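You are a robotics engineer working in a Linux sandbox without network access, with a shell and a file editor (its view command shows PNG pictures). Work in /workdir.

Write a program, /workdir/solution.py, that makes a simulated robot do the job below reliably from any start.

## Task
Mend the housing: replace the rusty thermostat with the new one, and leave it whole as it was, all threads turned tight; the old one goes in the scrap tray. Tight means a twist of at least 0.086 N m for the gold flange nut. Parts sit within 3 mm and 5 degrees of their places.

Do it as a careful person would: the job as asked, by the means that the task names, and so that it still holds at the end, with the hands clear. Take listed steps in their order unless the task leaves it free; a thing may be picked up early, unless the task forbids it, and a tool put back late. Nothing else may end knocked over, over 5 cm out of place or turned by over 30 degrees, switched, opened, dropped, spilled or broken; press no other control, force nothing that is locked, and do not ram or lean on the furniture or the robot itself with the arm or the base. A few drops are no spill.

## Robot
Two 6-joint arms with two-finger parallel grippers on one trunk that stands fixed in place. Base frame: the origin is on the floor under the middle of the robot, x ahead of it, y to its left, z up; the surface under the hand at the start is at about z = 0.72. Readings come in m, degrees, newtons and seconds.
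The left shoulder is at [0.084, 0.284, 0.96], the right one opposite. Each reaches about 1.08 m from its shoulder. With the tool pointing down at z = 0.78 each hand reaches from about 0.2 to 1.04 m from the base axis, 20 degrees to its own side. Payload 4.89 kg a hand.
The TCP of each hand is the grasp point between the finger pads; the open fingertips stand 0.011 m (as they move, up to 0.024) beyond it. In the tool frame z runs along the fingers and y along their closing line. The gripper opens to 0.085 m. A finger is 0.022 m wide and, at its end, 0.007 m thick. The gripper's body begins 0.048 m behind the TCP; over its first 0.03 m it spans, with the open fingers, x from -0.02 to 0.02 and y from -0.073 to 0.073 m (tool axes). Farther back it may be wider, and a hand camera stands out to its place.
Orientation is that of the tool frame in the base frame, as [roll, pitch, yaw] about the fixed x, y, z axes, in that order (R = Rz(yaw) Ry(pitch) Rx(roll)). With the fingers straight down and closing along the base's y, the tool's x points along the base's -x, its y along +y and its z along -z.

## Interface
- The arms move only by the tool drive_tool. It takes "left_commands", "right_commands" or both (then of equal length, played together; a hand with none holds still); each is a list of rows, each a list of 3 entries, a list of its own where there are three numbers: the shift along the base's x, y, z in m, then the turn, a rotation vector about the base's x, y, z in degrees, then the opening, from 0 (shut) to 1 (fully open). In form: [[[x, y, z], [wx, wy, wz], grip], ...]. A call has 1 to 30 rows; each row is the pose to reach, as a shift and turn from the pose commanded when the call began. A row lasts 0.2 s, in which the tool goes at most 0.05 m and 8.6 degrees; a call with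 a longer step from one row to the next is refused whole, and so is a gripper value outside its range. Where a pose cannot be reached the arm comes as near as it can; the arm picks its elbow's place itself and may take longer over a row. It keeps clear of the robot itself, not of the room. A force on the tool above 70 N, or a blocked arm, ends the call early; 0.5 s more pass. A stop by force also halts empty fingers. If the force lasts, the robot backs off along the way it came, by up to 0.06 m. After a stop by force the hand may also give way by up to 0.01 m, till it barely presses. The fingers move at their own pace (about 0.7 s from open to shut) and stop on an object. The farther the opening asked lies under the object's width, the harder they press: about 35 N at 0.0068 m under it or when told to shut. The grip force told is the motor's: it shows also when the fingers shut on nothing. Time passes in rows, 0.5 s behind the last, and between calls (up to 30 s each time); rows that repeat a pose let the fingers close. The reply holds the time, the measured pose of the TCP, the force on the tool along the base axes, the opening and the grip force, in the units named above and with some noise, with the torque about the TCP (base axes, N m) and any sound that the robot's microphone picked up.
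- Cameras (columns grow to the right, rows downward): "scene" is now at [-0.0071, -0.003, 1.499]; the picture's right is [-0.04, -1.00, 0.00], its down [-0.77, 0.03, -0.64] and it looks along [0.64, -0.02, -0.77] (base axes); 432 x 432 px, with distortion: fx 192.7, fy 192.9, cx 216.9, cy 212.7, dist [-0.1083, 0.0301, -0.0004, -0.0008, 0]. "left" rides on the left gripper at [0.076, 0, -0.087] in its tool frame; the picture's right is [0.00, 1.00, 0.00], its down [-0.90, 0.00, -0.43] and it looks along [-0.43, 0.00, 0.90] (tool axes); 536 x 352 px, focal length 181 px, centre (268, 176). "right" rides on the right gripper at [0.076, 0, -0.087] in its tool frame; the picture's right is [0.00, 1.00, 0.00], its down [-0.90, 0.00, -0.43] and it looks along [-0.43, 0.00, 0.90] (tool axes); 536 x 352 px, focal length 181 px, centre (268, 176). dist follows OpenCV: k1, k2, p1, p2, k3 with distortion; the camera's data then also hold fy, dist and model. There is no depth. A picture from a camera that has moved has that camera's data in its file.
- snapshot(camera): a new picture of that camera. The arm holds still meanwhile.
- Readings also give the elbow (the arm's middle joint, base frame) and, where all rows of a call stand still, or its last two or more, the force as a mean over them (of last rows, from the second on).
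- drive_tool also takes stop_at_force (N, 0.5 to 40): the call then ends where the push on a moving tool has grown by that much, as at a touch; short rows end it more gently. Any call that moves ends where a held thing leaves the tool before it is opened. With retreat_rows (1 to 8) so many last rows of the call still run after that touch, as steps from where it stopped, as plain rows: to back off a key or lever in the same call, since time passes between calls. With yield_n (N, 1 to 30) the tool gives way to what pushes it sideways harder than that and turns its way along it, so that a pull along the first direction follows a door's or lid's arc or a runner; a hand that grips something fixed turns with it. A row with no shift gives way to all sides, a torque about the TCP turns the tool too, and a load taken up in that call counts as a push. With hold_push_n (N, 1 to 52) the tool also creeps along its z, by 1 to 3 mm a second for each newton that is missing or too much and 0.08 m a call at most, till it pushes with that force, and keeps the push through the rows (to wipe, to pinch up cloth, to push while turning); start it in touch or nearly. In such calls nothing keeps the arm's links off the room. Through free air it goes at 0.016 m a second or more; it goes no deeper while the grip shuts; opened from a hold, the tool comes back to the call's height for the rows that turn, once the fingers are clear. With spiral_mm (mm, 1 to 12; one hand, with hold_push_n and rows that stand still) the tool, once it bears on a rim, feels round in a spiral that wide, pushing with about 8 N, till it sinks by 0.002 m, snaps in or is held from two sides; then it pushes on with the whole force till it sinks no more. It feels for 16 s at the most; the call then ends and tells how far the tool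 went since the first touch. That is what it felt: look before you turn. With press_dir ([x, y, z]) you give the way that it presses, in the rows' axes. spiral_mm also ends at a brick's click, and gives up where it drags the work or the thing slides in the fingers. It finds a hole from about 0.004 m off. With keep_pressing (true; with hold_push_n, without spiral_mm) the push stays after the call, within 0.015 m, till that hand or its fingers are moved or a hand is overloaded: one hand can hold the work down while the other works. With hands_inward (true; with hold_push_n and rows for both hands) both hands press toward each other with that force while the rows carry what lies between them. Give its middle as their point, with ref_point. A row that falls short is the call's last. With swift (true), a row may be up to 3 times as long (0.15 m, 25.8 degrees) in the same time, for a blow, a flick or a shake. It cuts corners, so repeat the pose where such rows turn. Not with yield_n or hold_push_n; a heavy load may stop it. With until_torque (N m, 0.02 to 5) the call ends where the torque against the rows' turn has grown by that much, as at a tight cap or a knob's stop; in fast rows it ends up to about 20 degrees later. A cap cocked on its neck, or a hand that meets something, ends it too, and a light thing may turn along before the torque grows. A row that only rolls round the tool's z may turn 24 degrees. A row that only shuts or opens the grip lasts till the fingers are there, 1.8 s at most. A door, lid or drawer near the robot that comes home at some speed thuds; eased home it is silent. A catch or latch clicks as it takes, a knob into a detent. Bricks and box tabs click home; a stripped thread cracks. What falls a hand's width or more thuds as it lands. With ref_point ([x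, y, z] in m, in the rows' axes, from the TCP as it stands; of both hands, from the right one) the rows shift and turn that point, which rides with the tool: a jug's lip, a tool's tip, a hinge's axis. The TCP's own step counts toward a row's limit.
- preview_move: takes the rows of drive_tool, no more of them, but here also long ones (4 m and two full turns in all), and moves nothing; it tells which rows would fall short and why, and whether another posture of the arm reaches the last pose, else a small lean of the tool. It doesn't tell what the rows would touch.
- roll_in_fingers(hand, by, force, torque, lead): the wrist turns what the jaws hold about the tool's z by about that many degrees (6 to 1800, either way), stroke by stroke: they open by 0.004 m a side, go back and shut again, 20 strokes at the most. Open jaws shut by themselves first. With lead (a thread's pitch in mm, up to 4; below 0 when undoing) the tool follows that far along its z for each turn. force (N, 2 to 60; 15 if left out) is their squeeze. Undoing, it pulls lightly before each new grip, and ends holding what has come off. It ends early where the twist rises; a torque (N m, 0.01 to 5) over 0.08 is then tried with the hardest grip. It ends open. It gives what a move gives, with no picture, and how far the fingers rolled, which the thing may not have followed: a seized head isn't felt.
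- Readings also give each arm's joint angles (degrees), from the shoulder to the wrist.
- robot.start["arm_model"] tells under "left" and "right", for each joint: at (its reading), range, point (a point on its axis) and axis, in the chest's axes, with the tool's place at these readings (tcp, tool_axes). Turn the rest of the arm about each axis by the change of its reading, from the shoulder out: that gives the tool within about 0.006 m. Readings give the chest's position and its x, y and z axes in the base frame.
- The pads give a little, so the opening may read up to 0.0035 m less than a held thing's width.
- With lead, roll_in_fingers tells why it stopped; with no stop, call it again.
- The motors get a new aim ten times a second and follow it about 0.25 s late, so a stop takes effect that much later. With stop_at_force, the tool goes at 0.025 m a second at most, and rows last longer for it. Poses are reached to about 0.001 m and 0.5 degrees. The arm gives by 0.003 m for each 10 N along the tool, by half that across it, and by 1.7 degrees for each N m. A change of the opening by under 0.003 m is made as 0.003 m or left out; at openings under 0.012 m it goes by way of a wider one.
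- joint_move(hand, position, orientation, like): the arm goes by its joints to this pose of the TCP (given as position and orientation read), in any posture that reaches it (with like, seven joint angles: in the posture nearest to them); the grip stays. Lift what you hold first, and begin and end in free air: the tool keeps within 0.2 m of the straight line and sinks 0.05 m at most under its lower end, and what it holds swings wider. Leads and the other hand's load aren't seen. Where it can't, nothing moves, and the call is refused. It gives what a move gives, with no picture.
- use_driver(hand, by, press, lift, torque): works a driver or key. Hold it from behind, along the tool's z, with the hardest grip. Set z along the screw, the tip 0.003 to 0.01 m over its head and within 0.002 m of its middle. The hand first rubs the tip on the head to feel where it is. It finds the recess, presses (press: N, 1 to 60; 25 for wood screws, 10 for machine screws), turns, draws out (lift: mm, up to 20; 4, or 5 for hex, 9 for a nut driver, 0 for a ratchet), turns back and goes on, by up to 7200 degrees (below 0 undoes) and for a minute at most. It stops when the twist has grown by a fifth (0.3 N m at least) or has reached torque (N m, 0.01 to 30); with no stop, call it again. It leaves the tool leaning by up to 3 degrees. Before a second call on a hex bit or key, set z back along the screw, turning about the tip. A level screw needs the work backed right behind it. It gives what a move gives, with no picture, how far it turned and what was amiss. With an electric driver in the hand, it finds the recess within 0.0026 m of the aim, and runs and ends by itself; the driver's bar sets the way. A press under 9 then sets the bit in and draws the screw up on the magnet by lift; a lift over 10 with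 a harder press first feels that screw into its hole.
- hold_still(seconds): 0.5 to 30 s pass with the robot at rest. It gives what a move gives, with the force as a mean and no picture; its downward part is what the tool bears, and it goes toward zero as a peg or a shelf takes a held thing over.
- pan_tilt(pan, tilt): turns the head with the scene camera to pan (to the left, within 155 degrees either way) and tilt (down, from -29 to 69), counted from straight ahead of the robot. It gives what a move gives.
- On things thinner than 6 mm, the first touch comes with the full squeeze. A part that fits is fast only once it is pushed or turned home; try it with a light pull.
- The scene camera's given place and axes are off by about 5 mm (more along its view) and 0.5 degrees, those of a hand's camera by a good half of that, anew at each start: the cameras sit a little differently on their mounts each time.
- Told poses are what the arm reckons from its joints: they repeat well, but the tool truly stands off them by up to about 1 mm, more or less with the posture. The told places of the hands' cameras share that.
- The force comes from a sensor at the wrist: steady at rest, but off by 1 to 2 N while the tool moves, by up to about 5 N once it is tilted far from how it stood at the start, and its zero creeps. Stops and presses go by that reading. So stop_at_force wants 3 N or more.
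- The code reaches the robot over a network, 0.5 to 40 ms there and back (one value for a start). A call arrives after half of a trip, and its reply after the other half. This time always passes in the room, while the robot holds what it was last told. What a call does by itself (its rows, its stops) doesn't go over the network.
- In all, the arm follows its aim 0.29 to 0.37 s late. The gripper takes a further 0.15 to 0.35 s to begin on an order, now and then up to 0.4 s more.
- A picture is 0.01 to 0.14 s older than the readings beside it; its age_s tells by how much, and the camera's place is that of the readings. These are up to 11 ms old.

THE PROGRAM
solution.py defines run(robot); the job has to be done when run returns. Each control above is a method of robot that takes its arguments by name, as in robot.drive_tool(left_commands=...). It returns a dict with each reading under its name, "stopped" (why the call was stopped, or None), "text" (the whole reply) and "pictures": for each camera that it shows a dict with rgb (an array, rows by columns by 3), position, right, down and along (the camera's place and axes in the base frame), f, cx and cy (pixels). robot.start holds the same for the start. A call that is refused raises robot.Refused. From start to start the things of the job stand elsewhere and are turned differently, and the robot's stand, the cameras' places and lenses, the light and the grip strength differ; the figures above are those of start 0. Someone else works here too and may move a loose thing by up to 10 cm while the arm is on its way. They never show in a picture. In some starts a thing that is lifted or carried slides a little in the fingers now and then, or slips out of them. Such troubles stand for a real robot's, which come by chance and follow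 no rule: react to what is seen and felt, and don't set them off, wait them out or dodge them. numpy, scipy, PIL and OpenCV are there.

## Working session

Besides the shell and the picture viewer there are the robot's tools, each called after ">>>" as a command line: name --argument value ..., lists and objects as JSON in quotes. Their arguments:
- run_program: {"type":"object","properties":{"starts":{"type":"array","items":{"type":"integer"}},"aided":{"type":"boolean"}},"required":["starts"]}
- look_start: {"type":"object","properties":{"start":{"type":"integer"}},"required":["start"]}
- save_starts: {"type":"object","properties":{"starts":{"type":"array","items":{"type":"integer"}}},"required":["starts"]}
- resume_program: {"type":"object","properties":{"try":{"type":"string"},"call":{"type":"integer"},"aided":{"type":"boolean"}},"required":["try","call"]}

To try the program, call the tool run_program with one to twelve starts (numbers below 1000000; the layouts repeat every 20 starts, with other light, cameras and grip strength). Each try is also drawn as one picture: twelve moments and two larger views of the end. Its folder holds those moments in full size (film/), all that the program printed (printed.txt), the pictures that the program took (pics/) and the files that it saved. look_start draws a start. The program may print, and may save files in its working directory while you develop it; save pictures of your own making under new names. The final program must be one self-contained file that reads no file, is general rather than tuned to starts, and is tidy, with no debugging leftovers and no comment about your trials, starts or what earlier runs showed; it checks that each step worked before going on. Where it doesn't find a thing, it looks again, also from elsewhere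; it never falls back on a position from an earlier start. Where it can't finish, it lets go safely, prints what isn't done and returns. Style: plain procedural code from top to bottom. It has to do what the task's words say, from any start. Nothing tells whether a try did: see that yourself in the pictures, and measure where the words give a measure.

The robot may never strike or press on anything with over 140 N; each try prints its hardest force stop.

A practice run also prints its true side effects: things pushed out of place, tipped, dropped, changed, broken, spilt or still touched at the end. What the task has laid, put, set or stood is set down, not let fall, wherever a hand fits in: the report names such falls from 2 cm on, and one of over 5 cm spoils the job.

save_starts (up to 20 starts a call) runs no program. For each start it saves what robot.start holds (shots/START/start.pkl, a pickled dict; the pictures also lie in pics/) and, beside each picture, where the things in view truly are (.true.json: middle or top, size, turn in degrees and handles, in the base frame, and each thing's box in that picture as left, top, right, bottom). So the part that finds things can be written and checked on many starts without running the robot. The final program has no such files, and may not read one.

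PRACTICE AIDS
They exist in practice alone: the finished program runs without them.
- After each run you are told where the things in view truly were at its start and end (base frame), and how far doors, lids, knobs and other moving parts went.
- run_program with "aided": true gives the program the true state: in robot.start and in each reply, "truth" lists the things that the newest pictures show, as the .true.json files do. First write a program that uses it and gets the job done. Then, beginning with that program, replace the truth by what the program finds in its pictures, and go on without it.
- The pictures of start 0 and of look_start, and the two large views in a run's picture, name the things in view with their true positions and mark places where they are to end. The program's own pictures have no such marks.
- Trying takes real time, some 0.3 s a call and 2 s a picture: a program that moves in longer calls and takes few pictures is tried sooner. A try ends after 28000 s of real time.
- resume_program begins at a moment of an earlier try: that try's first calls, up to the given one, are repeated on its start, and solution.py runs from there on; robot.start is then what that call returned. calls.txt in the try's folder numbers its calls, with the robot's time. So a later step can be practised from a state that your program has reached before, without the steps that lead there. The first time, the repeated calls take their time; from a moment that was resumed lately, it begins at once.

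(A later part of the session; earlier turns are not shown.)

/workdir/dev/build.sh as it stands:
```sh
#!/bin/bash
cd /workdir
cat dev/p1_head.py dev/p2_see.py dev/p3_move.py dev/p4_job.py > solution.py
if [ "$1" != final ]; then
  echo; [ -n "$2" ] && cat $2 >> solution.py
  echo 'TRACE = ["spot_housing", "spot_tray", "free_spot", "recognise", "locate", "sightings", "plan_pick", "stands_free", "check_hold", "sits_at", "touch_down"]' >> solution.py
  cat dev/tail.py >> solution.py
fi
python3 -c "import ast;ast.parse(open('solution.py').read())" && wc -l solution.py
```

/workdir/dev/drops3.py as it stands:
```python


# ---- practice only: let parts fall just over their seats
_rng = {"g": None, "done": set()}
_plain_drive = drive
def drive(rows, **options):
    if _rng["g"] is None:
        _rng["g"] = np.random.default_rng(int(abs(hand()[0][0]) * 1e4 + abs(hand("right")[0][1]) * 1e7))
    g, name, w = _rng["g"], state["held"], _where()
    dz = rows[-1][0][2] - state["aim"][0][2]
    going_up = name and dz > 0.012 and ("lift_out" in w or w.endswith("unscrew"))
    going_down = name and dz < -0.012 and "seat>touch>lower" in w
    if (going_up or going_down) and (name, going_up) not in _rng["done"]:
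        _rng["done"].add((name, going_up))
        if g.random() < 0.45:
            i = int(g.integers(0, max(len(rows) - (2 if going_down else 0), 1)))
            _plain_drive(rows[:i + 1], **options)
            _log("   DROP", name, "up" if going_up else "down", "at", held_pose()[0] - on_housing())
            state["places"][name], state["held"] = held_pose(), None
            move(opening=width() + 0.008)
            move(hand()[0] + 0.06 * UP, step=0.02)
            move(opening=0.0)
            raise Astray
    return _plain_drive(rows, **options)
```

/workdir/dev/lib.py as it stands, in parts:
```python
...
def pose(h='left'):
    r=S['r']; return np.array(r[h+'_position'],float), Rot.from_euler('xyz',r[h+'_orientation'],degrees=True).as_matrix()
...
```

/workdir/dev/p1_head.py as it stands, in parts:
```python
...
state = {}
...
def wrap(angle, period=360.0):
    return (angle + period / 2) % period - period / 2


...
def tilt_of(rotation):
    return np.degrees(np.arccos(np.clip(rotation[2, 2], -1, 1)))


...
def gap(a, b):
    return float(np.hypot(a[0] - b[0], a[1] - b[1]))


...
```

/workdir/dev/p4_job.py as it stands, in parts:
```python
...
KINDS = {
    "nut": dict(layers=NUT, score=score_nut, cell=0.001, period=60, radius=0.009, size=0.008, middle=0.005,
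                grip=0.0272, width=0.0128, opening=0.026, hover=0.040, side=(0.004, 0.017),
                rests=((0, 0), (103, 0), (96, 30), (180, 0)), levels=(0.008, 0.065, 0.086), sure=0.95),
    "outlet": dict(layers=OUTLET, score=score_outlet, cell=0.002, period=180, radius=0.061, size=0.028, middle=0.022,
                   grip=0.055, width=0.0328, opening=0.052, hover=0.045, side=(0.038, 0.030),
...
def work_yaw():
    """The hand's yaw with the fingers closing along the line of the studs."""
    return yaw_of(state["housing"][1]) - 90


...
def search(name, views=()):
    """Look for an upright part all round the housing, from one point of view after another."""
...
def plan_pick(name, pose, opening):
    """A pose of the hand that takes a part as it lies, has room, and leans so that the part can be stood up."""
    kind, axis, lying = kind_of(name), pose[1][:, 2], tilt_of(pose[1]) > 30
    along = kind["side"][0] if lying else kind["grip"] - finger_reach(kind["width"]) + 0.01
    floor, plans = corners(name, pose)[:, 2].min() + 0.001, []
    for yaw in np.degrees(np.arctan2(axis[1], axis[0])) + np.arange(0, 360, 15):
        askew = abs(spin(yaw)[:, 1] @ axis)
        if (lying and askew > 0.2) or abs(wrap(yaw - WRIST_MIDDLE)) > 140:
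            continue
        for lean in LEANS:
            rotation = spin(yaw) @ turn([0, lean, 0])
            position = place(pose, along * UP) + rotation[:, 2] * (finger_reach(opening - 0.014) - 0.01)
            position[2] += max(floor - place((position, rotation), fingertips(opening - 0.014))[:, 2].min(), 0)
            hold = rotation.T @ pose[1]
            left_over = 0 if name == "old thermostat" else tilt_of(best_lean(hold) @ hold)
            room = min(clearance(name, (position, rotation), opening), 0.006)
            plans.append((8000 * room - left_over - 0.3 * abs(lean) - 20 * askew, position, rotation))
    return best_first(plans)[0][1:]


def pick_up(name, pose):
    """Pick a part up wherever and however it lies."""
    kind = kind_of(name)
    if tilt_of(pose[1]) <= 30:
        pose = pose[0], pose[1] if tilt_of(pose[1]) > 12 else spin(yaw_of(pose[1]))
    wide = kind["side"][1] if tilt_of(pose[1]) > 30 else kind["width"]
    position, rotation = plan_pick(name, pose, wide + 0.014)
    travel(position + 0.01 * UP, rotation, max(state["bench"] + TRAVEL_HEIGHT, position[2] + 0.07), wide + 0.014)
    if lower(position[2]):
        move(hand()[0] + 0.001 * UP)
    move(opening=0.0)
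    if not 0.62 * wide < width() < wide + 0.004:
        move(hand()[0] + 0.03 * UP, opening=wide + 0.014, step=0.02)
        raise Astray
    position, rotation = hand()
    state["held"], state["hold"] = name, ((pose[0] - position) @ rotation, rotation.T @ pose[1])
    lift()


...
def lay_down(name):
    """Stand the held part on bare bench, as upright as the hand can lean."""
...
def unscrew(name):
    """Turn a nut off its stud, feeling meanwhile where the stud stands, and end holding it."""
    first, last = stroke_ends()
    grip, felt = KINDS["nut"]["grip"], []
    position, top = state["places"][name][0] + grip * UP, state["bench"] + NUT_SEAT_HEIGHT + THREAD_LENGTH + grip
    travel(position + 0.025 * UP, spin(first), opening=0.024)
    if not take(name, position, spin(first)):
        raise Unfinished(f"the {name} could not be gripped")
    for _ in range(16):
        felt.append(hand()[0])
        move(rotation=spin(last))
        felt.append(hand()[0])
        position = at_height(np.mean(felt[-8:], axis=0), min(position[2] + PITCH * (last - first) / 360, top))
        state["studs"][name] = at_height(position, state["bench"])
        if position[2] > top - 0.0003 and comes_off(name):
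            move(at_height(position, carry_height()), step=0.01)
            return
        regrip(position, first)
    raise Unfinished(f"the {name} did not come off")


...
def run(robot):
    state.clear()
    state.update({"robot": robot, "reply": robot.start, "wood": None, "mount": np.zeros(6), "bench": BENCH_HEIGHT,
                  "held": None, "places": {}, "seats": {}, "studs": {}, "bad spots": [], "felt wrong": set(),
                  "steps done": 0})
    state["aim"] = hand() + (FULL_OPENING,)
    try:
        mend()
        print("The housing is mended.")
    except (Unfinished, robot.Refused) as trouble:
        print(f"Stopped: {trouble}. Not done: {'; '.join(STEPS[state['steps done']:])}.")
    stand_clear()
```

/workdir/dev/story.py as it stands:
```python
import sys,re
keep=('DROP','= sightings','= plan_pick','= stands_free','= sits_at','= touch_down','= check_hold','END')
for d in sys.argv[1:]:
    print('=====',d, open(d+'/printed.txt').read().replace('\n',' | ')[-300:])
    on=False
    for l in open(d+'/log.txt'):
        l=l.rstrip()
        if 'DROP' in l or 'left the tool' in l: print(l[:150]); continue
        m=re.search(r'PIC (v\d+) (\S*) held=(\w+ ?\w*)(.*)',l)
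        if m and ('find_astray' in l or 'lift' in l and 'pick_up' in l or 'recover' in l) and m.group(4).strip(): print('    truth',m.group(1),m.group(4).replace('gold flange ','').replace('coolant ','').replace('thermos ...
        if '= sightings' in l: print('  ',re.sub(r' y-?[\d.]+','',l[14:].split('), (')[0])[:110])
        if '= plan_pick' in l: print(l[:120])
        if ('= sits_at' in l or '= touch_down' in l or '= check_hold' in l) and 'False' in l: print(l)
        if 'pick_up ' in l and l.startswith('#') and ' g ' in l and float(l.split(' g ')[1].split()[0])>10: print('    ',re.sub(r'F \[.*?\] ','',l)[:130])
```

>>> run_program --starts '[51,52,53,54,55,56]' --aided true

```text
start 51: the program ran to its end; ended at 1324 s after 470 calls; force stops 0; side effects: none; picture: runs/019_start51/film.png
truly, at the start (base frame, m): new thermostat middle [0.577, -0.127, 0.745], turned -158.0 degrees; coolant outlet middle [0.668, 0.006, 0.809], turned -135.0 degrees; gold flange nut middle [0.704, 0.042, 0.799], turned -135.0 degrees; gold flange nut middle [0.633, -0.029, 0.799], turned -135.0 degrees; scrap tray top [0.444, -0.025, 0.724], turned -132.0 degrees; piston middle [0.692, 0.199, 0.733], turned 135.0 degrees; scrap tray middle [0.444, -0.025, 0.735], turned -132.0 degrees; inner pad middle [0.744, 0.252, 0.728], turned -45.0 degrees; dust boot middle [0.77, 0.115, 0.728], turned 135.0 degrees; leaflet middle [0.796, -0.224, 0.853], turned -120.0 degrees; outer pad middle [0.832, 0.163, 0.728], turned -43.0 degrees
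truly, at the end (base frame, m): coolant outlet middle [0.668, 0.006, 0.809], turned -135.0 degrees; gold flange nut middle [0.704, 0.042, 0.807], turned 31.0 degrees; gold flange nut middle [0.633, -0.029, 0.799], turned -31.0 degrees; rusty thermostat middle [0.443, -0.027, 0.749], turned -135.0 degrees; scrap tray top [0.444, -0.025, 0.724], turned -132.0 degrees; dust boot middle [0.77, 0.115, 0.728], turned 135.0 degrees; piston middle [0.692, 0.199, 0.733], turned 135.0 degrees; outer pad middle [0.832, 0.163, 0.728], turned -43.0 degrees; grease tub middle [0.884, 0.066, 0.732], turned -135.0 degrees; leaflet middle [0.796, -0.224, 0.853], turned -120.0 degrees; inner pad middle [0.744, 0.252, 0.728], turned -45.0 degrees; green box inner wall middle [0.872, 0.238, 0.721], turned to -0.0 degrees (shut 90.0, open 0.0); scrap tray middle [0.444, -0.025, 0.735], turned -132.0 degrees; green box wall top middle [0.891, 0.257, 0.721], turned to -0.0 degrees (shut 90.0, open 0.0); green box front wall middle [0.91, 0.277, 0.721], turned to -0.0 degrees (shut 90.0, open 0.0); green box right front ear middle [0.998, 0.187, 0.721], turned to -0.0 degrees (shut 90.0, open 0.0)
truly, parts that move: green box inner wall turns from 90 (shut) to 0 (open) degrees: -0 at the start, -0 to -0 on the way, -0 at the end; green box wall top turns from 90 (shut) to 0 (open) degrees: -0 at the start, -0 to -0 on the way, -0 at the end; green box left front ear turns from 90 (shut) to 0 (open) degrees: -0 at the start, -0 to -0 on the way, -0 at the end; green box front wall turns from 90 (shut) to 0 (open) degrees: -0 at the start, -0 to -0 on the way, -0 at the end; green box right front ear turns from 90 (shut) to 0 (open) degrees: -0 at the start, -0 to -0 on the way, -0 at the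 end
Looking for the second nut again.
Looking for the outlet again.
Looking for the second nut again.
Looking for the second nut again.
Looking for the second nut again.
Looking for the second nut again.
Looking for the second nut again.
Looking for the second nut again.
Looking for the second nut again.
Looking for the second nut again.
Stopped: the second nut could not be brought to its place. Not done: turn the second nut tight.
t 1324.2 calls 470 pics 120

start 52: the program ran to its end; ended at 1371 s after 488 calls; force stops 0; side effects: none; picture: runs/019_start52/film.png
truly, at the start (base frame, m): new thermostat middle [0.659, -0.006, 0.745], turned 84.0 degrees; coolant outlet middle [0.739, 0.148, 0.809], turned -135.0 degrees; gold flange nut middle [0.704, 0.112, 0.799], turned -135.0 degrees; scrap tray top [0.542, -0.117, 0.724], turned -142.0 degrees; scrap tray middle [0.542, -0.117, 0.735], turned -142.0 degrees; leaflet middle [0.864, -0.213, 0.853], turned -129.0 degrees; piston middle [0.762, 0.341, 0.733], turned 135.0 degrees
truly, at the end (base frame, m): coolant outlet middle [0.739, 0.148, 0.809], turned -135.0 degrees; gold flange nut middle [0.774, 0.183, 0.807], turned -30.0 degrees; gold flange nut middle [0.704, 0.112, 0.799], turned -30.0 degrees; rusty thermostat middle [0.544, -0.119, 0.749], turned -135.0 degrees; scrap tray top [0.542, -0.117, 0.724], turned -142.0 degrees; dust boot middle [0.841, 0.257, 0.728], turned 135.0 degrees; piston middle [0.762, 0.341, 0.733], turned 135.0 degrees; outer pad middle [0.903, 0.305, 0.728], turned -43.0 degrees; grease tub middle [0.955, 0.208, 0.732], turned -135.0 degrees; inner pad middle [0.815, 0.393, 0.728], turned -45.0 degrees; green box inner wall middle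 [0.943, 0.38, 0.721], turned to -0.0 degrees (shut 90.0, open 0.0); green box wall top middle [0.962, 0.399, 0.721], turned to -0.0 degrees (shut 90.0, open 0.0); green box front wall middle [0.981, 0.418, 0.721], turned to -0.0 degrees (shut 90.0, open 0.0); green box right front ear middle [1.069, 0.328, 0.721], turned to -0.0 degrees (shut 90.0, open 0.0); green box left front ear middle [0.891, 0.506, 0.721], turned to -0.0 degrees (shut 90.0, open 0.0)
truly, parts that move: green box inner wall turns from 90 (shut) to 0 (open) degrees: -0 at the start, -0 to -0 on the way, -0 at the end; green box wall top turns from 90 (shut) to 0 (open) degrees: -0 at the start, -0 to -0 on the way, -0 at the end; green box left front ear turns from 90 (shut) to 0 (open) degrees: -0 at the start, -0 to -0 on the way, -0 at the end; green box front wall turns from 90 (shut) to 0 (open) degrees: -0 at the start, -0 to -0 on the way, -0 at the end; green box right front ear turns from 90 (shut) to 0 (open) degrees: -0 at the start, -0 to -0 on the way, -0 at the end
Looking for the first nut again.
Looking for the first nut again.
Looking for the second nut again.
Looking for the second nut again.
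Looking for the second nut again.
Looking for the second nut again.
Looking for the second nut again.
Looking for the second nut again.
Looking for the second nut again.
Looking for the second nut again.
Stopped: the second nut could not be brought to its place. Not done: turn the second nut tight.
t 1370.5 calls 488 pics 124

start 53: the program ran to its end; ended at 1204 s after 457 calls; force stops 0; side effects: none; picture: runs/019_start53/film.png
truly, at the start (base frame, m): new thermostat middle [0.503, 0.147, 0.745], turned 177.0 degrees; coolant outlet middle [0.633, 0.042, 0.809], turned -135.0 degrees; gold flange nut middle [0.668, 0.077, 0.799], turned -135.0 degrees; gold flange nut middle [0.598, 0.006, 0.799], turned -135.0 degrees; scrap tray top [0.444, -0.054, 0.724], turned 102.0 degrees; leaflet middle [0.768, -0.276, 0.853], turned -138.0 degrees; piston middle [0.656, 0.235, 0.733], turned 135.0 degrees; scrap tray middle [0.444, -0.054, 0.735], turned 102.0 degrees; inner pad middle [0.708, 0.287, 0.728], turned -45.0 degrees; green box left front ear middle [0.785, 0.4, 0.721], turned to -0.0 degrees (shut 90.0, open 0.0); dust boot middle [0.735, 0.151, 0.728], turned 135.0 degrees; outer pad middle [0.797, 0.199, 0.728], turned -43.0 degrees; green box inner wall middle [0.837, 0.274, 0.721], turned to -0.0 degrees (shut 90.0, open 0.0); green box wall top middle [0.856, 0.293, 0.721], turned to -0.0 degrees (shut 90.0, open 0.0); green box front wall middle [0.875, 0.312, 0.721], turned to -0.0 degrees (shut 90.0, open 0.0); green box left side middle [0.857, 0.472, 0.721], turned to 0.0 degrees (shut 90.0, open 0.0)
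truly, at the end (base frame, m): coolant outlet middle [0.633, 0.042, 0.809], turned -135.0 degrees; gold flange nut middle [0.668, 0.077, 0.799], turned -148.0 degrees; gold flange nut middle [0.598, 0.006, 0.799], turned -91.0 degrees; rusty thermostat middle [0.444, -0.054, 0.749], turned -135.0 degrees; scrap tray top [0.444, -0.054, 0.724], turned 102.0 degrees; dust boot middle [0.735, 0.151, 0.728], turned 135.0 degrees; piston middle [0.656, 0.235, 0.733], turned 135.0 degrees; outer pad middle [0.797, 0.199, 0.728], turned -43.0 degrees; grease tub middle [0.849, 0.102, 0.732], turned -135.0 degrees; inner pad middle [0.708, 0.287, 0.728], turned -45.0 degrees; scrap tray middle [0.444, -0.054, 0.735], turned 102.0 degrees; green box inner wall middle [0.837, 0.274, 0.721], turned to -0.0 degrees (shut 90.0, open 0.0); green box wall top middle [0.856, 0.293, 0.721], turned to -0.0 degrees (shut 90.0, open 0.0); leaflet middle [0.768, -0.276, 0.853], turned -138.0 degrees; green box front wall middle [0.875, 0.312, 0.721], turned to -0.0 degrees (shut 90.0, open 0.0); green box right front ear middle [0.963, 0.222, 0.721], turned to -0.0 degrees (shut 90.0, open 0.0)
truly, parts that move: green box left front ear turns from 90 (shut) to 0 (open) degrees: -0 at the start, -0 to -0 on the way, -0 at the end; green box inner wall turns from 90 (shut) to 0 (open) degrees: -0 at the start, -0 to -0 on the way, -0 at the end; green box wall top turns from 90 (shut) to 0 (open) degrees: -0 at the start, -0 to -0 on the way, -0 at the end; green box front wall turns from 90 (shut) to 0 (open) degrees: -0 at the start, -0 to -0 on the way, -0 at the end; green box left side turns from 90 (shut) to 0 (open) degrees: 0 at the start, 0 to 0 on the way, 0 at the end; green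 box right front ear turns from 90 (shut) to 0 (open) degrees: -0 at the start, -0 to -0 on the way, -0 at the end
Looking for the second nut again.
Looking for the outlet again.
Looking for the outlet again.
Looking for the first nut again.
The housing is mended.
t 1203.5 calls 457 pics 106

start 54: the program ran to its end; ended at 730 s after 310 calls; force stops 0; side effects: none; picture: runs/019_start54/film.png
truly, at the start (base frame, m): new thermostat middle [0.498, 0.154, 0.745], turned 129.0 degrees; coolant outlet middle [0.704, 0.112, 0.809], turned -135.0 degrees; gold flange nut middle [0.739, 0.148, 0.799], turned -135.0 degrees; gold flange nut middle [0.668, 0.077, 0.799], turned -135.0 degrees; scrap tray top [0.501, -0.026, 0.724], turned -116.0 degrees; piston middle [0.727, 0.305, 0.733], turned 135.0 degrees; inner pad middle [0.779, 0.358, 0.728], turned -45.0 degrees; leaflet middle [0.766, -0.121, 0.853], turned -124.0 degrees; dust boot middle [0.805, 0.221, 0.728], turned 135.0 degrees; scrap tray middle [0.501, -0.026, 0.735], turned -116.0 degrees; outer pad middle [0.868, 0.269, 0.728], turned -43.0 degrees; green box left front ear middle [0.856, 0.47, 0.721], turned to -0.0 degrees (shut 90.0, open 0.0); green box inner wall middle [0.907, 0.345, 0.721], turned to -0.0 degrees (shut 90.0, open 0.0); green box wall top middle [0.926, 0.364, 0.721], turned to -0.0 degrees (shut 90.0, open 0.0); grease tub middle [0.919, 0.173, 0.732], turned -135.0 degrees; green box front wall middle [0.946, 0.383, 0.721], turned to -0.0 degrees (shut 90.0, open 0.0)
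truly, at the end (base frame, m): coolant outlet middle [0.704, 0.113, 0.809], turned -135.0 degrees; gold flange nut middle [0.739, 0.148, 0.799], turned -29.0 degrees; gold flange nut middle [0.668, 0.077, 0.799], turned 86.0 degrees; rusty thermostat middle [0.5, -0.025, 0.749], turned -135.0 degrees; scrap tray top [0.501, -0.026, 0.724], turned -116.0 degrees; dust boot middle [0.805, 0.221, 0.728], turned 135.0 degrees; piston middle [0.727, 0.305, 0.733], turned 135.0 degrees; outer pad middle [0.868, 0.269, 0.728], turned -43.0 degrees; grease tub middle [0.919, 0.173, 0.732], turned -135.0 degrees; leaflet middle [0.766, -0.121, 0.853], turned -124.0 degrees; inner pad middle [0.779, 0.358, 0.728], turned -45.0 degrees; green box inner wall middle [0.907, 0.345, 0.721], turned to -0.0 degrees (shut 90.0, open 0.0); green box wall top middle [0.926, 0.364, 0.721], turned to -0.0 degrees (shut 90.0, open 0.0); scrap tray middle [0.501, -0.026, 0.735], turned -116.0 degrees; green box front wall middle [0.946, 0.383, 0.721], turned to -0.0 degrees (shut 90.0, open 0.0); green box right front ear middle [1.033, 0.293, 0.721], turned to -0.0 degrees (shut 90.0, open 0.0)
truly, parts that move: green box left front ear turns from 90 (shut) to 0 (open) degrees: -0 at the start, -0 to -0 on the way, -0 at the end; green box inner wall turns from 90 (shut) to 0 (open) degrees: -0 at the start, -0 to -0 on the way, -0 at the end; green box wall top turns from 90 (shut) to 0 (open) degrees: -0 at the start, -0 to -0 on the way, -0 at the end; green box front wall turns from 90 (shut) to 0 (open) degrees: -0 at the start, -0 to -0 on the way, -0 at the end; green box right front ear turns from 90 (shut) to 0 (open) degrees: -0 at the start, -0 to -0 on the way, -0 at the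 end
Looking for the first nut again.
The housing is mended.
t 729.6 calls 310 pics 51

start 55: the program ran to its end; ended at 739 s after 307 calls; force stops 0; side effects: none; picture: runs/019_start55/film.png
truly, at the start (base frame, m): new thermostat middle [0.597, -0.037, 0.745], turned -82.0 degrees; coolant outlet middle [0.704, 0.042, 0.809], turned -135.0 degrees; gold flange nut middle [0.739, 0.077, 0.799], turned -135.0 degrees; gold flange nut middle [0.668, 0.006, 0.799], turned -135.0 degrees; scrap tray top [0.546, -0.179, 0.724], turned 95.0 degrees; leaflet middle [0.778, -0.271, 0.853], turned -130.0 degrees; piston middle [0.727, 0.235, 0.733], turned 135.0 degrees; inner pad middle [0.779, 0.287, 0.728], turned -45.0 degrees; scrap tray middle [0.546, -0.179, 0.735], turned 95.0 degrees; dust boot middle [0.805, 0.151, 0.728], turned 135.0 degrees; outer pad middle [0.868, 0.199, 0.728], turned -43.0 degrees
truly, at the end (base frame, m): coolant outlet middle [0.704, 0.041, 0.809], turned -135.0 degrees; gold flange nut middle [0.739, 0.077, 0.799], turned -29.0 degrees; gold flange nut middle [0.668, 0.006, 0.799], turned -33.0 degrees; rusty thermostat middle [0.544, -0.18, 0.749], turned -135.0 degrees; scrap tray top [0.546, -0.179, 0.724], turned 95.0 degrees; dust boot middle [0.805, 0.151, 0.728], turned 135.0 degrees; piston middle [0.727, 0.235, 0.733], turned 135.0 degrees; outer pad middle [0.868, 0.199, 0.728], turned -43.0 degrees; grease tub middle [0.919, 0.102, 0.732], turned -135.0 degrees; inner pad middle [0.779, 0.287, 0.728], turned -45.0 degrees; green box inner wall middle [0.907, 0.274, 0.721], turned to -0.0 degrees (shut 90.0, open 0.0); leaflet middle [0.778, -0.271, 0.853], turned -130.0 degrees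; green box wall top middle [0.926, 0.293, 0.721], turned to -0.0 degrees (shut 90.0, open 0.0); green box front wall middle [0.946, 0.312, 0.721], turned to -0.0 degrees (shut 90.0, open 0.0); scrap tray middle [0.546, -0.179, 0.735], turned 95.0 degrees; green box right front ear middle [1.033, 0.222, 0.721], turned to -0.0 degrees (shut 90.0, open 0.0)
truly, parts that move: green box inner wall turns from 90 (shut) to 0 (open) degrees: -0 at the start, -0 to -0 on the way, -0 at the end; green box wall top turns from 90 (shut) to 0 (open) degrees: -0 at the start, -0 to -0 on the way, -0 at the end; green box left front ear turns from 90 (shut) to 0 (open) degrees: -0 at the start, -0 to -0 on the way, -0 at the end; green box front wall turns from 90 (shut) to 0 (open) degrees: -0 at the start, -0 to -0 on the way, -0 at the end; green box right front ear turns from 90 (shut) to 0 (open) degrees: -0 at the start, -0 to -0 on the way, -0 at the end
Looking for the outlet again.
The housing is mended.
t 738.9 calls 307 pics 53

start 56: the program ran to its end; ended at 1454 s after 548 calls; force stops 0; side effects: none; picture: runs/019_start56/film.png
truly, at the start (base frame, m): new thermostat middle [0.515, 0.017, 0.745], turned -95.0 degrees; coolant outlet middle [0.668, 0.006, 0.809], turned -135.0 degrees; gold flange nut middle [0.704, 0.042, 0.799], turned -135.0 degrees; gold flange nut middle [0.633, -0.029, 0.799], turned -135.0 degrees; scrap tray top [0.442, -0.109, 0.724], turned 49.0 degrees; leaflet middle [0.728, -0.313, 0.853], turned -127.0 degrees; scrap tray middle [0.442, -0.109, 0.735], turned 49.0 degrees; piston middle [0.692, 0.199, 0.733], turned 135.0 degrees; inner pad middle [0.744, 0.252, 0.728], turned -45.0 degrees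; dust boot middle [0.77, 0.115, 0.728], turned 135.0 degrees; outer pad middle [0.832, 0.163, 0.728], turned -43.0 degrees
truly, at the end (base frame, m): coolant outlet middle [0.668, 0.006, 0.809], turned 45.0 degrees; gold flange nut middle [0.704, 0.042, 0.799], turned -90.0 degrees; gold flange nut middle [0.633, -0.029, 0.799], turned -33.0 degrees; rusty thermostat middle [0.44, -0.108, 0.749], turned -135.0 degrees; scrap tray top [0.442, -0.108, 0.724], turned 49.0 degrees; dust boot middle [0.77, 0.115, 0.728], turned 135.0 degrees; piston middle [0.692, 0.199, 0.733], turned 135.0 degrees; outer pad middle [0.832, 0.163, 0.728], turned -43.0 degrees; grease tub middle [0.884, 0.066, 0.732], turned -135.0 degrees; inner pad middle [0.744, 0.252, 0.728], turned -45.0 degrees; green box inner wall middle [0.872, 0.238, 0.721], turned to -0.0 degrees (shut 90.0, open 0.0); green box wall top middle [0.891, 0.257, 0.721], turned to -0.0 degrees (shut 90.0, open 0.0); leaflet middle [0.728, -0.313, 0.853], turned -127.0 degrees; scrap tray middle [0.442, -0.108, 0.735], turned 49.0 degrees; green box front wall middle [0.91, 0.277, 0.721], turned to -0.0 degrees (shut 90.0, open 0.0); green box right front ear middle [0.998, 0.187, 0.721], turned to -0.0 degrees (shut 90.0, open 0.0)
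truly, parts that move: green box inner wall turns from 90 (shut) to 0 (open) degrees: -0 at the start, -0 to -0 on the way, -0 at the end; green box wall top turns from 90 (shut) to 0 (open) degrees: -0 at the start, -0 to -0 on the way, -0 at the end; green box left front ear turns from 90 (shut) to 0 (open) degrees: -0 at the start, -0 to -0 on the way, -0 at the end; green box front wall turns from 90 (shut) to 0 (open) degrees: -0 at the start, -0 to -0 on the way, -0 at the end; green box right front ear turns from 90 (shut) to 0 (open) degrees: -0 at the start, -0 to -0 on the way, -0 at the end
Looking for the second nut again.
Looking for the outlet again.
Looking for the new thermostat again.
Looking for the new thermostat again.
Looking for the outlet again.
Looking for the second nut again.
The housing is mended.
t 1454.4 calls 548 pics 136
```

```bash
cd /workdir; for r in 019_start51 019_start52; do echo == $r; grep -n -E "DROP|sightings|plan_pick|pick_up" runs/$r/log.txt | cut -c1-190 | sed 's/handle>//;s/stopped in row//' | awk 'NR<=200' | tail -22; done
```

```text
== 019_start51
499:#417 t1146.9 recover>pick_up>lower [0.704, 0.0413, 0.8291] y0.2  F [-0.2, -0.4, 0.5] Tz 0.02 w 0.0269 g 0.0  
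500:#418 t1148.3 recover>pick_up [0.704, 0.0414, 0.829] y0.2  F [0.2, -0.2, 0.7] Tz 0.02 w 0.0127 g 34.4  
501:#419 t1149.4 recover>pick_up>lift>lift [0.704, 0.0414, 0.8291] y0.2  F [1.0, -1.2, -10.0] Tz 0.03 w 0.0127 g 34.2  
502:#420 t1150.7 recover>pick_up>lift>lift [0.7042, 0.0418, 0.849] y0.2  F [-0.1, -0.9, 0.0] Tz 0.01 w 0.0 g 28.2 STOP  2 (left hand): the held thing left the tool; the 
512:   = sightings second nut ((1.337, [0.7042 0.0415 0.8017] y-36.4 t0.0 az0), (0.995, [0.7037 0.0415 0.8102] y0.0 t180.0 az-70), (0.913, [0.7089 0.0435 0.8052] y-41.9 t83.7 az-162))
522:   = sightings second nut ((1.398, [0.7037 0.0415 0.8017] y-156.4 t0.0 az0), (1.394, [0.7036 0.0416 0.8017] y23.4 t1.2 az-21), (1.389, [0.704  0.0415 0.8017] y20.0 t0.0 az-179))
524:   = plan_pick second nut [0.7037 0.0415 0.8289] y-150.0 t0.0 az0
525:#439 t1227.1 recover>pick_up>travel [0.704, 0.0418, 0.8986] y-150.4  F [-0.8, -1.2, -0.1] Tz 0.01 w 0.0269 g 0.0  
526:#440 t1230.8 recover>pick_up>travel>lower [0.7041, 0.0421, 0.8385] y-150.3  F [-0.5, -0.7, 0.3] Tz 0.03 w 0.0269 g 0.0  
527:#441 t1232.0 recover>pick_up>lower [0.7041, 0.0419, 0.8291] y-150.3  F [-0.5, -0.5, 0.3] Tz 0.02 w 0.0269 g 0.0  
528:#442 t1233.3 recover>pick_up [0.7041, 0.0419, 0.8291] y-150.3  F [-0.4, -0.7, 0.3] Tz 0.03 w 0.0149 g 34.7  
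529:#443 t1234.4 recover>pick_up>lift>lift [0.7041, 0.0419, 0.8291] y-150.3  F [0.5, -1.3, -10.0] Tz 0.03 w 0.0149 g 35.0  
530:#444 t1235.5 recover>pick_up>lift>lift [0.7044, 0.0417, 0.8496] y-150.3  F [-0.3, -1.0, -0.3] Tz 0.01 w 0.0 g 28.0 STOP  2 (left hand): the held thing left the tool;
539:   = sightings second nut ((1.337, [0.704  0.0418 0.8012] y-100.0 t0.0 az0), (1.000, [0.704  0.0413 0.8107] y0.0 t180.0 az-70), (0.888, [0.7048 0.0424 0.794 ] y136.5 t5.1 az-139))
549:   = sightings second nut ((1.297, [0.704  0.0415 0.8012] y-101.9 t0.5 az67), (1.296, [0.704  0.0415 0.8012] y-40.0 t0.0 az0), (1.289, [0.704  0.0413 0.8012] y-160.0 t0.0 az0))
551:   = plan_pick second nut [0.704  0.0415 0.8284] y0.0 t0.0 az0
552:#462 t1311.8 recover>pick_up>travel [0.7041, 0.0422, 0.8987] y-0.1  F [0.5, -0.8, -0.5] Tz -0.01 w 0.0269 g 0.2  
553:#463 t1315.5 recover>pick_up>travel>lower [0.704, 0.0422, 0.8388] y-0.2  F [0.4, -0.6, 0.1] Tz 0.01 w 0.0269 g 0.0  
554:#464 t1316.7 recover>pick_up>lower [0.7043, 0.0423, 0.8289] y-0.2  F [0.0, -0.7, 0.1] Tz 0.03 w 0.0269 g 0.1  
555:#465 t1318.0 recover>pick_up [0.7043, 0.042, 0.829] y-0.2  F [-0.2, -2.2, -0.1] Tz 0.02 w 0.0127 g 35.4  
556:#466 t1319.0 recover>pick_up>lift>lift [0.7043, 0.042, 0.829] y-0.2  F [0.2, -1.5, -7.9] Tz 0.01 w 0.0127 g 35.2  
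557:#467 t1320.4 recover>pick_up>lift>lift [0.704, 0.0416, 0.8496] y-0.2  F [0.5, -1.0, -0.4] Tz 0.02 w 0.0 g 28.0 STOP  2 (left hand): the held thing left the tool; the
== 019_start52
527:#435 t1192.9 recover>pick_up>lower [0.7741, 0.1841, 0.8278] y-0.1  F [-0.4, 0.5, -0.2] Tz 0.01 w 0.0268 g 0.0  
528:#436 t1194.1 recover>pick_up [0.774, 0.1835, 0.8282] y-0.1  F [-0.5, -2.5, 0.0] Tz -0.01 w 0.0127 g 34.3  
529:#437 t1195.2 recover>pick_up>lift>lift [0.774, 0.1836, 0.8282] y-0.1  F [2.6, -3.8, -9.2] Tz 0.0 w 0.0127 g 33.7  
530:#438 t1196.5 recover>pick_up>lift>lift [0.7741, 0.1838, 0.8478] y0.0  F [0.0, 0.6, 0.5] Tz -0.02 w 0.0 g 27.7 STOP  2 (left hand): the held thing left the tool; the 
539:   = sightings second nut ((1.394, [0.7742 0.1838 0.8005] y-160.0 t0.0 az0), (1.059, [0.7745 0.1835 0.8099] y99.9 t176.2 az58), (0.979, [0.7746 0.1846 0.7938] y147.3 t5.1 az-135))
550:   = sightings second nut ((1.424, [0.7746 0.1838 0.8   ] y-156.4 t0.0 az0), (1.420, [0.7745 0.1838 0.8   ] y20.0 t0.0 az-179), (1.415, [0.7745 0.1836 0.8   ] y-101.0 t2.4 az77))
552:   = plan_pick second nut [0.7746 0.1838 0.8272] y-150.0 t0.0 az0
553:#457 t1275.2 recover>pick_up>travel [0.7745, 0.1839, 0.8973] y-150.3  F [0.1, 0.1, -0.2] Tz -0.01 w 0.0268 g 0.0  
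554:#458 t1278.8 recover>pick_up>travel>lower [0.7747, 0.1837, 0.8375] y-150.2  F [0.5, -0.5, 0.1] Tz 0.0 w 0.0268 g 0.1  
555:#459 t1280.1 recover>pick_up>lower [0.7744, 0.1839, 0.827] y-150.2  F [0.0, 0.0, 0.8] Tz 0.0 w 0.0268 g 0.0  
556:#460 t1281.6 recover>pick_up [0.7745, 0.1836, 0.8271] y-150.2  F [0.6, -1.4, 1.2] Tz 0.02 w 0.0148 g 34.3  
557:#461 t1282.6 recover>pick_up>lift>lift [0.7746, 0.1836, 0.8271] y-150.2  F [1.3, -0.5, -8.9] Tz 0.02 w 0.0148 g 33.6  
558:#462 t1284.0 recover>pick_up>lift>lift [0.7746, 0.1837, 0.8477] y-150.2  F [-0.5, -0.7, 0.4] Tz 0.0 w 0.0 g 26.9 STOP  2 (left hand): the held thing left the tool; t
567:   = sightings second nut ((1.376, [0.7743 0.184  0.8   ] y7.2 t0.0 az0), (1.058, [0.7745 0.1833 0.8095] y-167.9 t174.9 az-46), (0.953, [0.7808 0.1842 0.8044] y-120.1 t94.4 az-177))
577:   = sightings second nut ((1.425, [0.7746 0.1835 0.8005] y1.4 t0.0 az163), (1.425, [0.7748 0.1837 0.8004] y62.2 t0.0 az-68), (1.424, [0.7747 0.1835 0.8004] y-117.8 t0.0 az142))
579:   = plan_pick second nut [0.7746 0.1835 0.8277] y0.0 t0.0 az0
580:#480 t1358.2 recover>pick_up>travel [0.775, 0.1841, 0.8977] y-0.1  F [0.9, -0.3, 0.2] Tz -0.01 w 0.0268 g 0.1  
581:#481 t1361.9 recover>pick_up>travel>lower [0.7749, 0.1835, 0.8379] y-0.1  F [0.0, -0.6, 0.4] Tz -0.01 w 0.0268 g 0.1  
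582:#482 t1363.2 recover>pick_up>lower [0.7748, 0.1836, 0.8273] y-0.1  F [0.5, 0.0, 0.4] Tz -0.01 w 0.0268 g 0.1  
583:#483 t1364.4 recover>pick_up [0.7748, 0.1835, 0.8274] y-0.1  F [0.3, -0.5, 0.6] Tz 0.01 w 0.0148 g 33.7  
584:#484 t1365.5 recover>pick_up>lift>lift [0.7748, 0.1835, 0.8274] y-0.1  F [1.3, -0.6, -9.9] Tz 0.0 w 0.0148 g 34.0  
585:#485 t1366.7 recover>pick_up>lift>lift [0.775, 0.1833, 0.8485] y0.0  F [0.0, -0.4, 0.1] Tz -0.02 w 0.0 g 27.3 STOP  2 (left hand): the held thing left the tool; the 
```

```bash
cd /workdir; grep -h "DROP" runs/019_start5*/log.txt; for r in 019_start51 019_start52; do grep -E "END" runs/$r/log.txt | cut -c1-300; done
```

```text
   DROP second nut up at [0.0349 0.0353 0.0989]
   DROP outlet up at [ 0.0001 -0.0004  0.0726]
   DROP second nut down at [0.0349 0.0356 0.0916]
   DROP first nut up at [-0.0354 -0.036   0.0919]
   DROP first nut down at [-0.036  -0.035   0.0918]
   DROP second nut down at [0.0352 0.0347 0.0961]
   DROP second nut up at [0.0354 0.0355 0.0995]
   DROP outlet up at [-0.0001  0.0003  0.0913]
   DROP outlet down at [0.0002 0.0004 0.0628]
   DROP first nut down at [-0.0349 -0.0351  0.0876]
   DROP first nut down at [-0.035  -0.035   0.0912]
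   DROP outlet down at [-0.0002 -0.0002  0.0924]
   DROP outlet up at [-0.0006  0.0001  0.0727]
   DROP new thermostat down at [-0.0005 -0.0003  0.073 ]
   DROP outlet down at [-0.0001 -0.0004  0.0626]
   DROP second nut down at [0.0355 0.0353 0.0883]
END {'mount': array([ 0.9011, -0.1466,  1.559 , -0.2142, -0.0485, -0.0152]), 'bench': np.float64(0.7202), 'studs': {'first nut': array([ 0.6331, -0.0292,  0.7202]), 'second nut': array([0.7036, 0.0417, 0.7202])}}
END {'mount': array([ 2.7006,  1.4129, -3.6678, -0.1052, -0.0579, -0.4351]), 'bench': np.float64(0.72), 'studs': {'first nut': array([0.7037, 0.1127, 0.72  ]), 'second nut': array([0.7746, 0.1833, 0.72  ])}}
```

```bash
cd /workdir; python3 - <<'E'
p='dev/p4_job.py'; s=open(p).read()
s=s.replace('''            return
        pick_up(name, pose)
        lay_down(name)
''','''            return
        if name in state["studs"] and gap(pose[0], state["studs"][name]) < 0.003 and tilt_of(pose[1]) < 12:
            unscrew(name)
        else:
            pick_up(name, pose)
        lay_down(name)
''')
s=s.replace('''    grip, felt = KINDS["nut"]["grip"], []
''','''    grip, felt = KINDS["nut"]["grip"], state["felt at"].setdefault(name, [])
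''')
s=s.replace('''                  "steps done": 0})''','''                  "felt at": {}, "steps done": 0})''')
open(p,'w').write(s)
E
diff dev/old4/p4_job.py dev/p4_job.py | head -50
python3 - <<'E'
import re,glob
for d in sorted(glob.glob('/workdir/runs/01[789]_*')):
    out=[]
    for l in open(d+'/log.txt'):
        if 'lay_down>release' in l and 'let_go' in l:
            m=re.search(r' y(-?[\d.]+) .* w ([\d.]+)',l)
            if float(m[2])>0.04 and float(m[2])<0.055: out.append(m[1])
    print(d[-12:], out, end='; ')
E
```

```text
455c455,458
<         pick_up(name, pose)
---
>         if name in state["studs"] and gap(pose[0], state["studs"][name]) < 0.003 and tilt_of(pose[1]) < 12:
>             unscrew(name)
>         else:
>             pick_up(name, pose)
523c526
<     grip, felt = KINDS["nut"]["grip"], []
---
>     grip, felt = KINDS["nut"]["grip"], state["felt at"].setdefault(name, [])
551c554
<         if np.mean(twists[-2:]) > TIGHT:
---
>         if np.mean(twists[-2:]) > TIGHT or np.mean(twists[-5:]) > TIGHT - 0.02:
564c567
<     zero = twist()
---
>     idle = [twist()]
568a572
>         idle.append(twist())
572c576
<             if wrist_yaw(state["aim"][1]) > last + 30 and tighten(zero):
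---
>             if wrist_yaw(state["aim"][1]) > last + 30 and tighten(np.median(idle)):
705c709
<                   "steps done": 0})
---
>                   "felt at": {}, "steps done": 0})
017_start100 ['-44.8']; 017_start101 ['-45.1']; 017_start102 []; 017_start103 ['-44.7']; 017_start104 ['-45.0']; 017_start105 ['-44.9']; 017_start106 ['-44.8']; 017_start107 ['-45.2']; 017_start108 ['-45.1']; 017_start109 []; 017_start110 ['-45.3']; 017_start111 ['-45.0']; 018_start109 ['-45.3']; 018_start112 ['-45.0']; 018_start113 ['-45.3', '-45.1']; 018_start114 ['-45.2']; 018_start115 ['-45.1']; 018_start116 ['-45.1']; 018_start117 ['-45.3']; 018_start118 ['-45.1']; 018_start119 ['-44.9']; 018_start120 ['-44.8']; 018_start121 ['-44.8']; 018_start122 ['-44.7']; /019_start51 ['-45.0']; /019_start52 ['-44.9']; /019_start53 ['-45.2', '-45.1']; /019_start54 ['-45.0']; /019_start55 ['-45.1', '-44.8']; /019_start56 ['-45.3', '-45.2']; 
```

```bash
cd /workdir; python3 dev/story.py runs/019_start56 runs/019_start53 | cut -c1-200 | head -70
```

```text
===== runs/019_start56 Looking for the second nut again. | Looking for the outlet again. | Looking for the new thermostat again. | Looking for the new thermostat again. | Looking for the outlet again.
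#78 t207.4 handle>lay_down>carry>travel [0.5397, -0.0536, 0.8464] y-45.0  F [0.3, 0.2, -0.6] Tz 0.0 w 0.0 g 17.1 STOP stopped in row 19 (left hand): t
    truth v007  flange nut [0.546, -0.046, 0.725] y-15 t0 z0.720
    second nut ((1.334, [ 0.5446 -0.0458  0.7209] t0.0 az79
    second nut ((1.456, [ 0.545  -0.0456  0.7204] t0.6 az-52
   DROP outlet up at [-0.0006  0.0001  0.0727]
    outlet ((1.162, [0.6682 0.0056 0.7759] t0.0 az0
    outlet ((1.167, [0.6672 0.0056 0.7759] t0.0 az0
   = plan_pick outlet [0.6672 0.0056 0.8309] y0.0 t0.0 az0
     #126 t355.9 handle>recover>pick_up [0.6668, 0.0054, 0.8307] y-0.1  Tz -0.01 w 0.032 g 21.3
    truth v024  outlet [0.668, 0.006, 0.853] y-135 t0 z0.824; rusty ts [0.668, 0.006, 0.773] y-135 t0 z0.748
    truth v025  outlet [0.581, 0.113, 0.853] y-180 t0 z0.824
    truth v026  outlet [0.581, 0.113, 0.749] y180 t0 z0.720
    outlet ((1.373, [0.5799 0.1123 0.7166] t0.0 az180
    outlet ((1.392, [0.5806 0.1129 0.7166] t0.0 az180
   DROP new thermostat down at [-0.0005 -0.0003  0.073 ]
    truth v042  ts [0.669, 0.006, 0.773] y-137 t0 z0.748
    new thermostat ((1.838, [0.6676 0.0067 0.7479] t0.0 az83
    new thermostat ((1.771, [0.6671 0.0072 0.7479] t1.4 az-40
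   = plan_pick new thermostat [0.6671 0.0072 0.8149] y-150.0 t0.0 az0
     #207 t561.3 handle>recover>pick_up [0.6668, 0.0067, 0.8149] y-149.8  Tz 0.02 w 0.0136 g 20.8
    truth v050  new ts [0.668, 0.007, 0.845] y-137 t0 z0.820
    truth v051  ts [0.528, -0.17, 0.745] y-33 t0 z0.720
    new thermostat ((1.652, [ 0.5272 -0.1696  0.7201] t0.0 az-22
    new thermostat ((1.627, [ 0.5272 -0.17    0.7191] t1.1 az53
#243 t654.4 handle>fit>seat>carry>travel [0.5268, -0.1699, 0.8666] y-1.9  F [-0.7, 0.1, 0.0] Tz 0.01 w 0.0 g 15.9 STOP stopped in row 5 (left hand): t
    truth v062  ts [0.562, -0.142, 0.743] y5 t69 z0.702; scrap tray [0.442, -0.108, 0.735] y49 t0 z0.720
    new thermostat ((1.287, [ 0.549  -0.1624  0.7329] t70.0 az57
    new thermostat ((1.229, [ 0.5497 -0.1631  0.7339] t69.6 az60
   = plan_pick new thermostat [ 0.5666 -0.1344  0.7534] y59.5 t30.0 az60
     #264 t727.7 handle>recover>pick_up [0.5666, -0.1344, 0.7536] y59.6 lean30 Tz -0.08 w 0.0512 g 21.0
    truth v070  new ts [0.562, -0.142, 0.878] y5 t69 z0.837
    truth v071  ts [0.528, -0.169, 0.745] y-101 t0 z0.720
    new thermostat ((1.688, [ 0.5274 -0.1692  0.7189] t0.0 az0
    new thermostat ((1.630, [ 0.5273 -0.1688  0.7191] t1.1 az-50
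   DROP outlet down at [-0.0001 -0.0004  0.0626]
    outlet ((1.178, [0.6673 0.0068 0.7776] t0.0 az45
    outlet ((1.167, [0.668  0.0062 0.7776] t0.0 az0
   = plan_pick outlet [0.668  0.0062 0.8326] y-150.0 t0.0 az0
     #347 t933.7 handle>recover>pick_up [0.6679, 0.0062, 0.8325] y-149.9  Tz 0.02 w 0.032 g 20.5
    truth v096  outlet [0.668, 0.006, 0.852] y-135 t0 z0.823
    truth v097  outlet [0.58, 0.114, 0.851] y-31 t0 z0.822
    truth v098  outlet [0.58, 0.114, 0.749] y-31 t0 z0.720
    outlet ((1.355, [0.5791 0.1144 0.7183] t0.0 az0
    outlet ((1.362, [0.5798 0.1144 0.7183] t0.0 az0
   DROP second nut down at [0.0355 0.0353 0.0883]
    truth v117  flange nut [0.704, 0.042, 0.807] y-13 t0 z0.801
    second nut ((1.358, [0.7031 0.0415 0.8009] t0.0 az0
    second nut ((1.370, [0.7031 0.0417 0.8009] t0.0 az76
   = plan_pick second nut [0.7031 0.0417 0.8281] y0.0 t0.0 az0
     #476 t1264.8 handle>recover>pick_up [0.7039, 0.0417, 0.8283] y-0.1  Tz 0.02 w 0.0144 g 20.7
    truth v125  nut [0.703, 0.042, 0.827] y-14 t0 z0.821
    truth v126  flange nut [0.545, -0.154, 0.725] y-59 t0 z0.720
    second nut ((1.363, [ 0.5442 -0.1539  0.7204] t0.0 az0
    second nut ((1.502, [ 0.5447 -0.1539  0.7204] t1.7 az173
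===== runs/019_start53 Looking for the second nut again. | Looking for the outlet again. | Looking for the outlet again. | Looking for the first nut again. | The housing is mended. | t 1203.5 calls 45
   DROP second nut up at [0.0354 0.0355 0.0995]
    truth v007  flange nut [0.668, 0.077, 0.807] y106 t0 z0.801
    second nut ((1.396, [0.6681 0.0769 0.8021] t0.0 az0
    second nut ((1.473, [0.6679 0.0767 0.8026] t0.0 az-75
   = plan_pick second nut [0.6679 0.0767 0.8298] y-150.0 t0.0 az0
     #101 t292.1 handle>recover>pick_up [0.668, 0.0767, 0.8296] y-150.0  Tz -0.02 w 0.0143 g 29.7
    truth v015  nut [0.668, 0.077, 0.827] y106 t0 z0.822
    truth v016  flange nut [0.577, 0.17, 0.725] y-148 t0 z0.720
    second nut ((1.142, [0.5766 0.1676 0.7187] t11.4 az105
    second nut ((1.466, [0.5768 0.1698 0.7211] t0.0 az0
   DROP outlet up at [-0.0001  0.0003  0.0913]
    outlet ((1.180, [0.6336 0.0407 0.7778] t0.0 az0
    outlet ((1.175, [0.6325 0.0407 0.7778] t0.0 az0
   = plan_pick outlet [0.6325 0.0407 0.8328] y-150.0 t0.0 az0
```

```bash
cd /workdir; python3 - <<'E'
p='dev/p4_job.py'; s=open(p).read()
old='''            plans.append((8000 * room - left_over - 0.3 * abs(lean) - 20 * askew, position, rotation))
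'''
new='''            awkward = 0.3 * abs(lean) + 20 * askew + 0.01 * abs(wrap(yaw - work_yaw()))
            plans.append((8000 * room - left_over - awkward, position, rotation))
'''
assert old in s
s=s.replace(old,new)
open(p,'w').write(s)
E
dev/build.sh dev dev/drops3.py
```

```text
1476 solution.py
```

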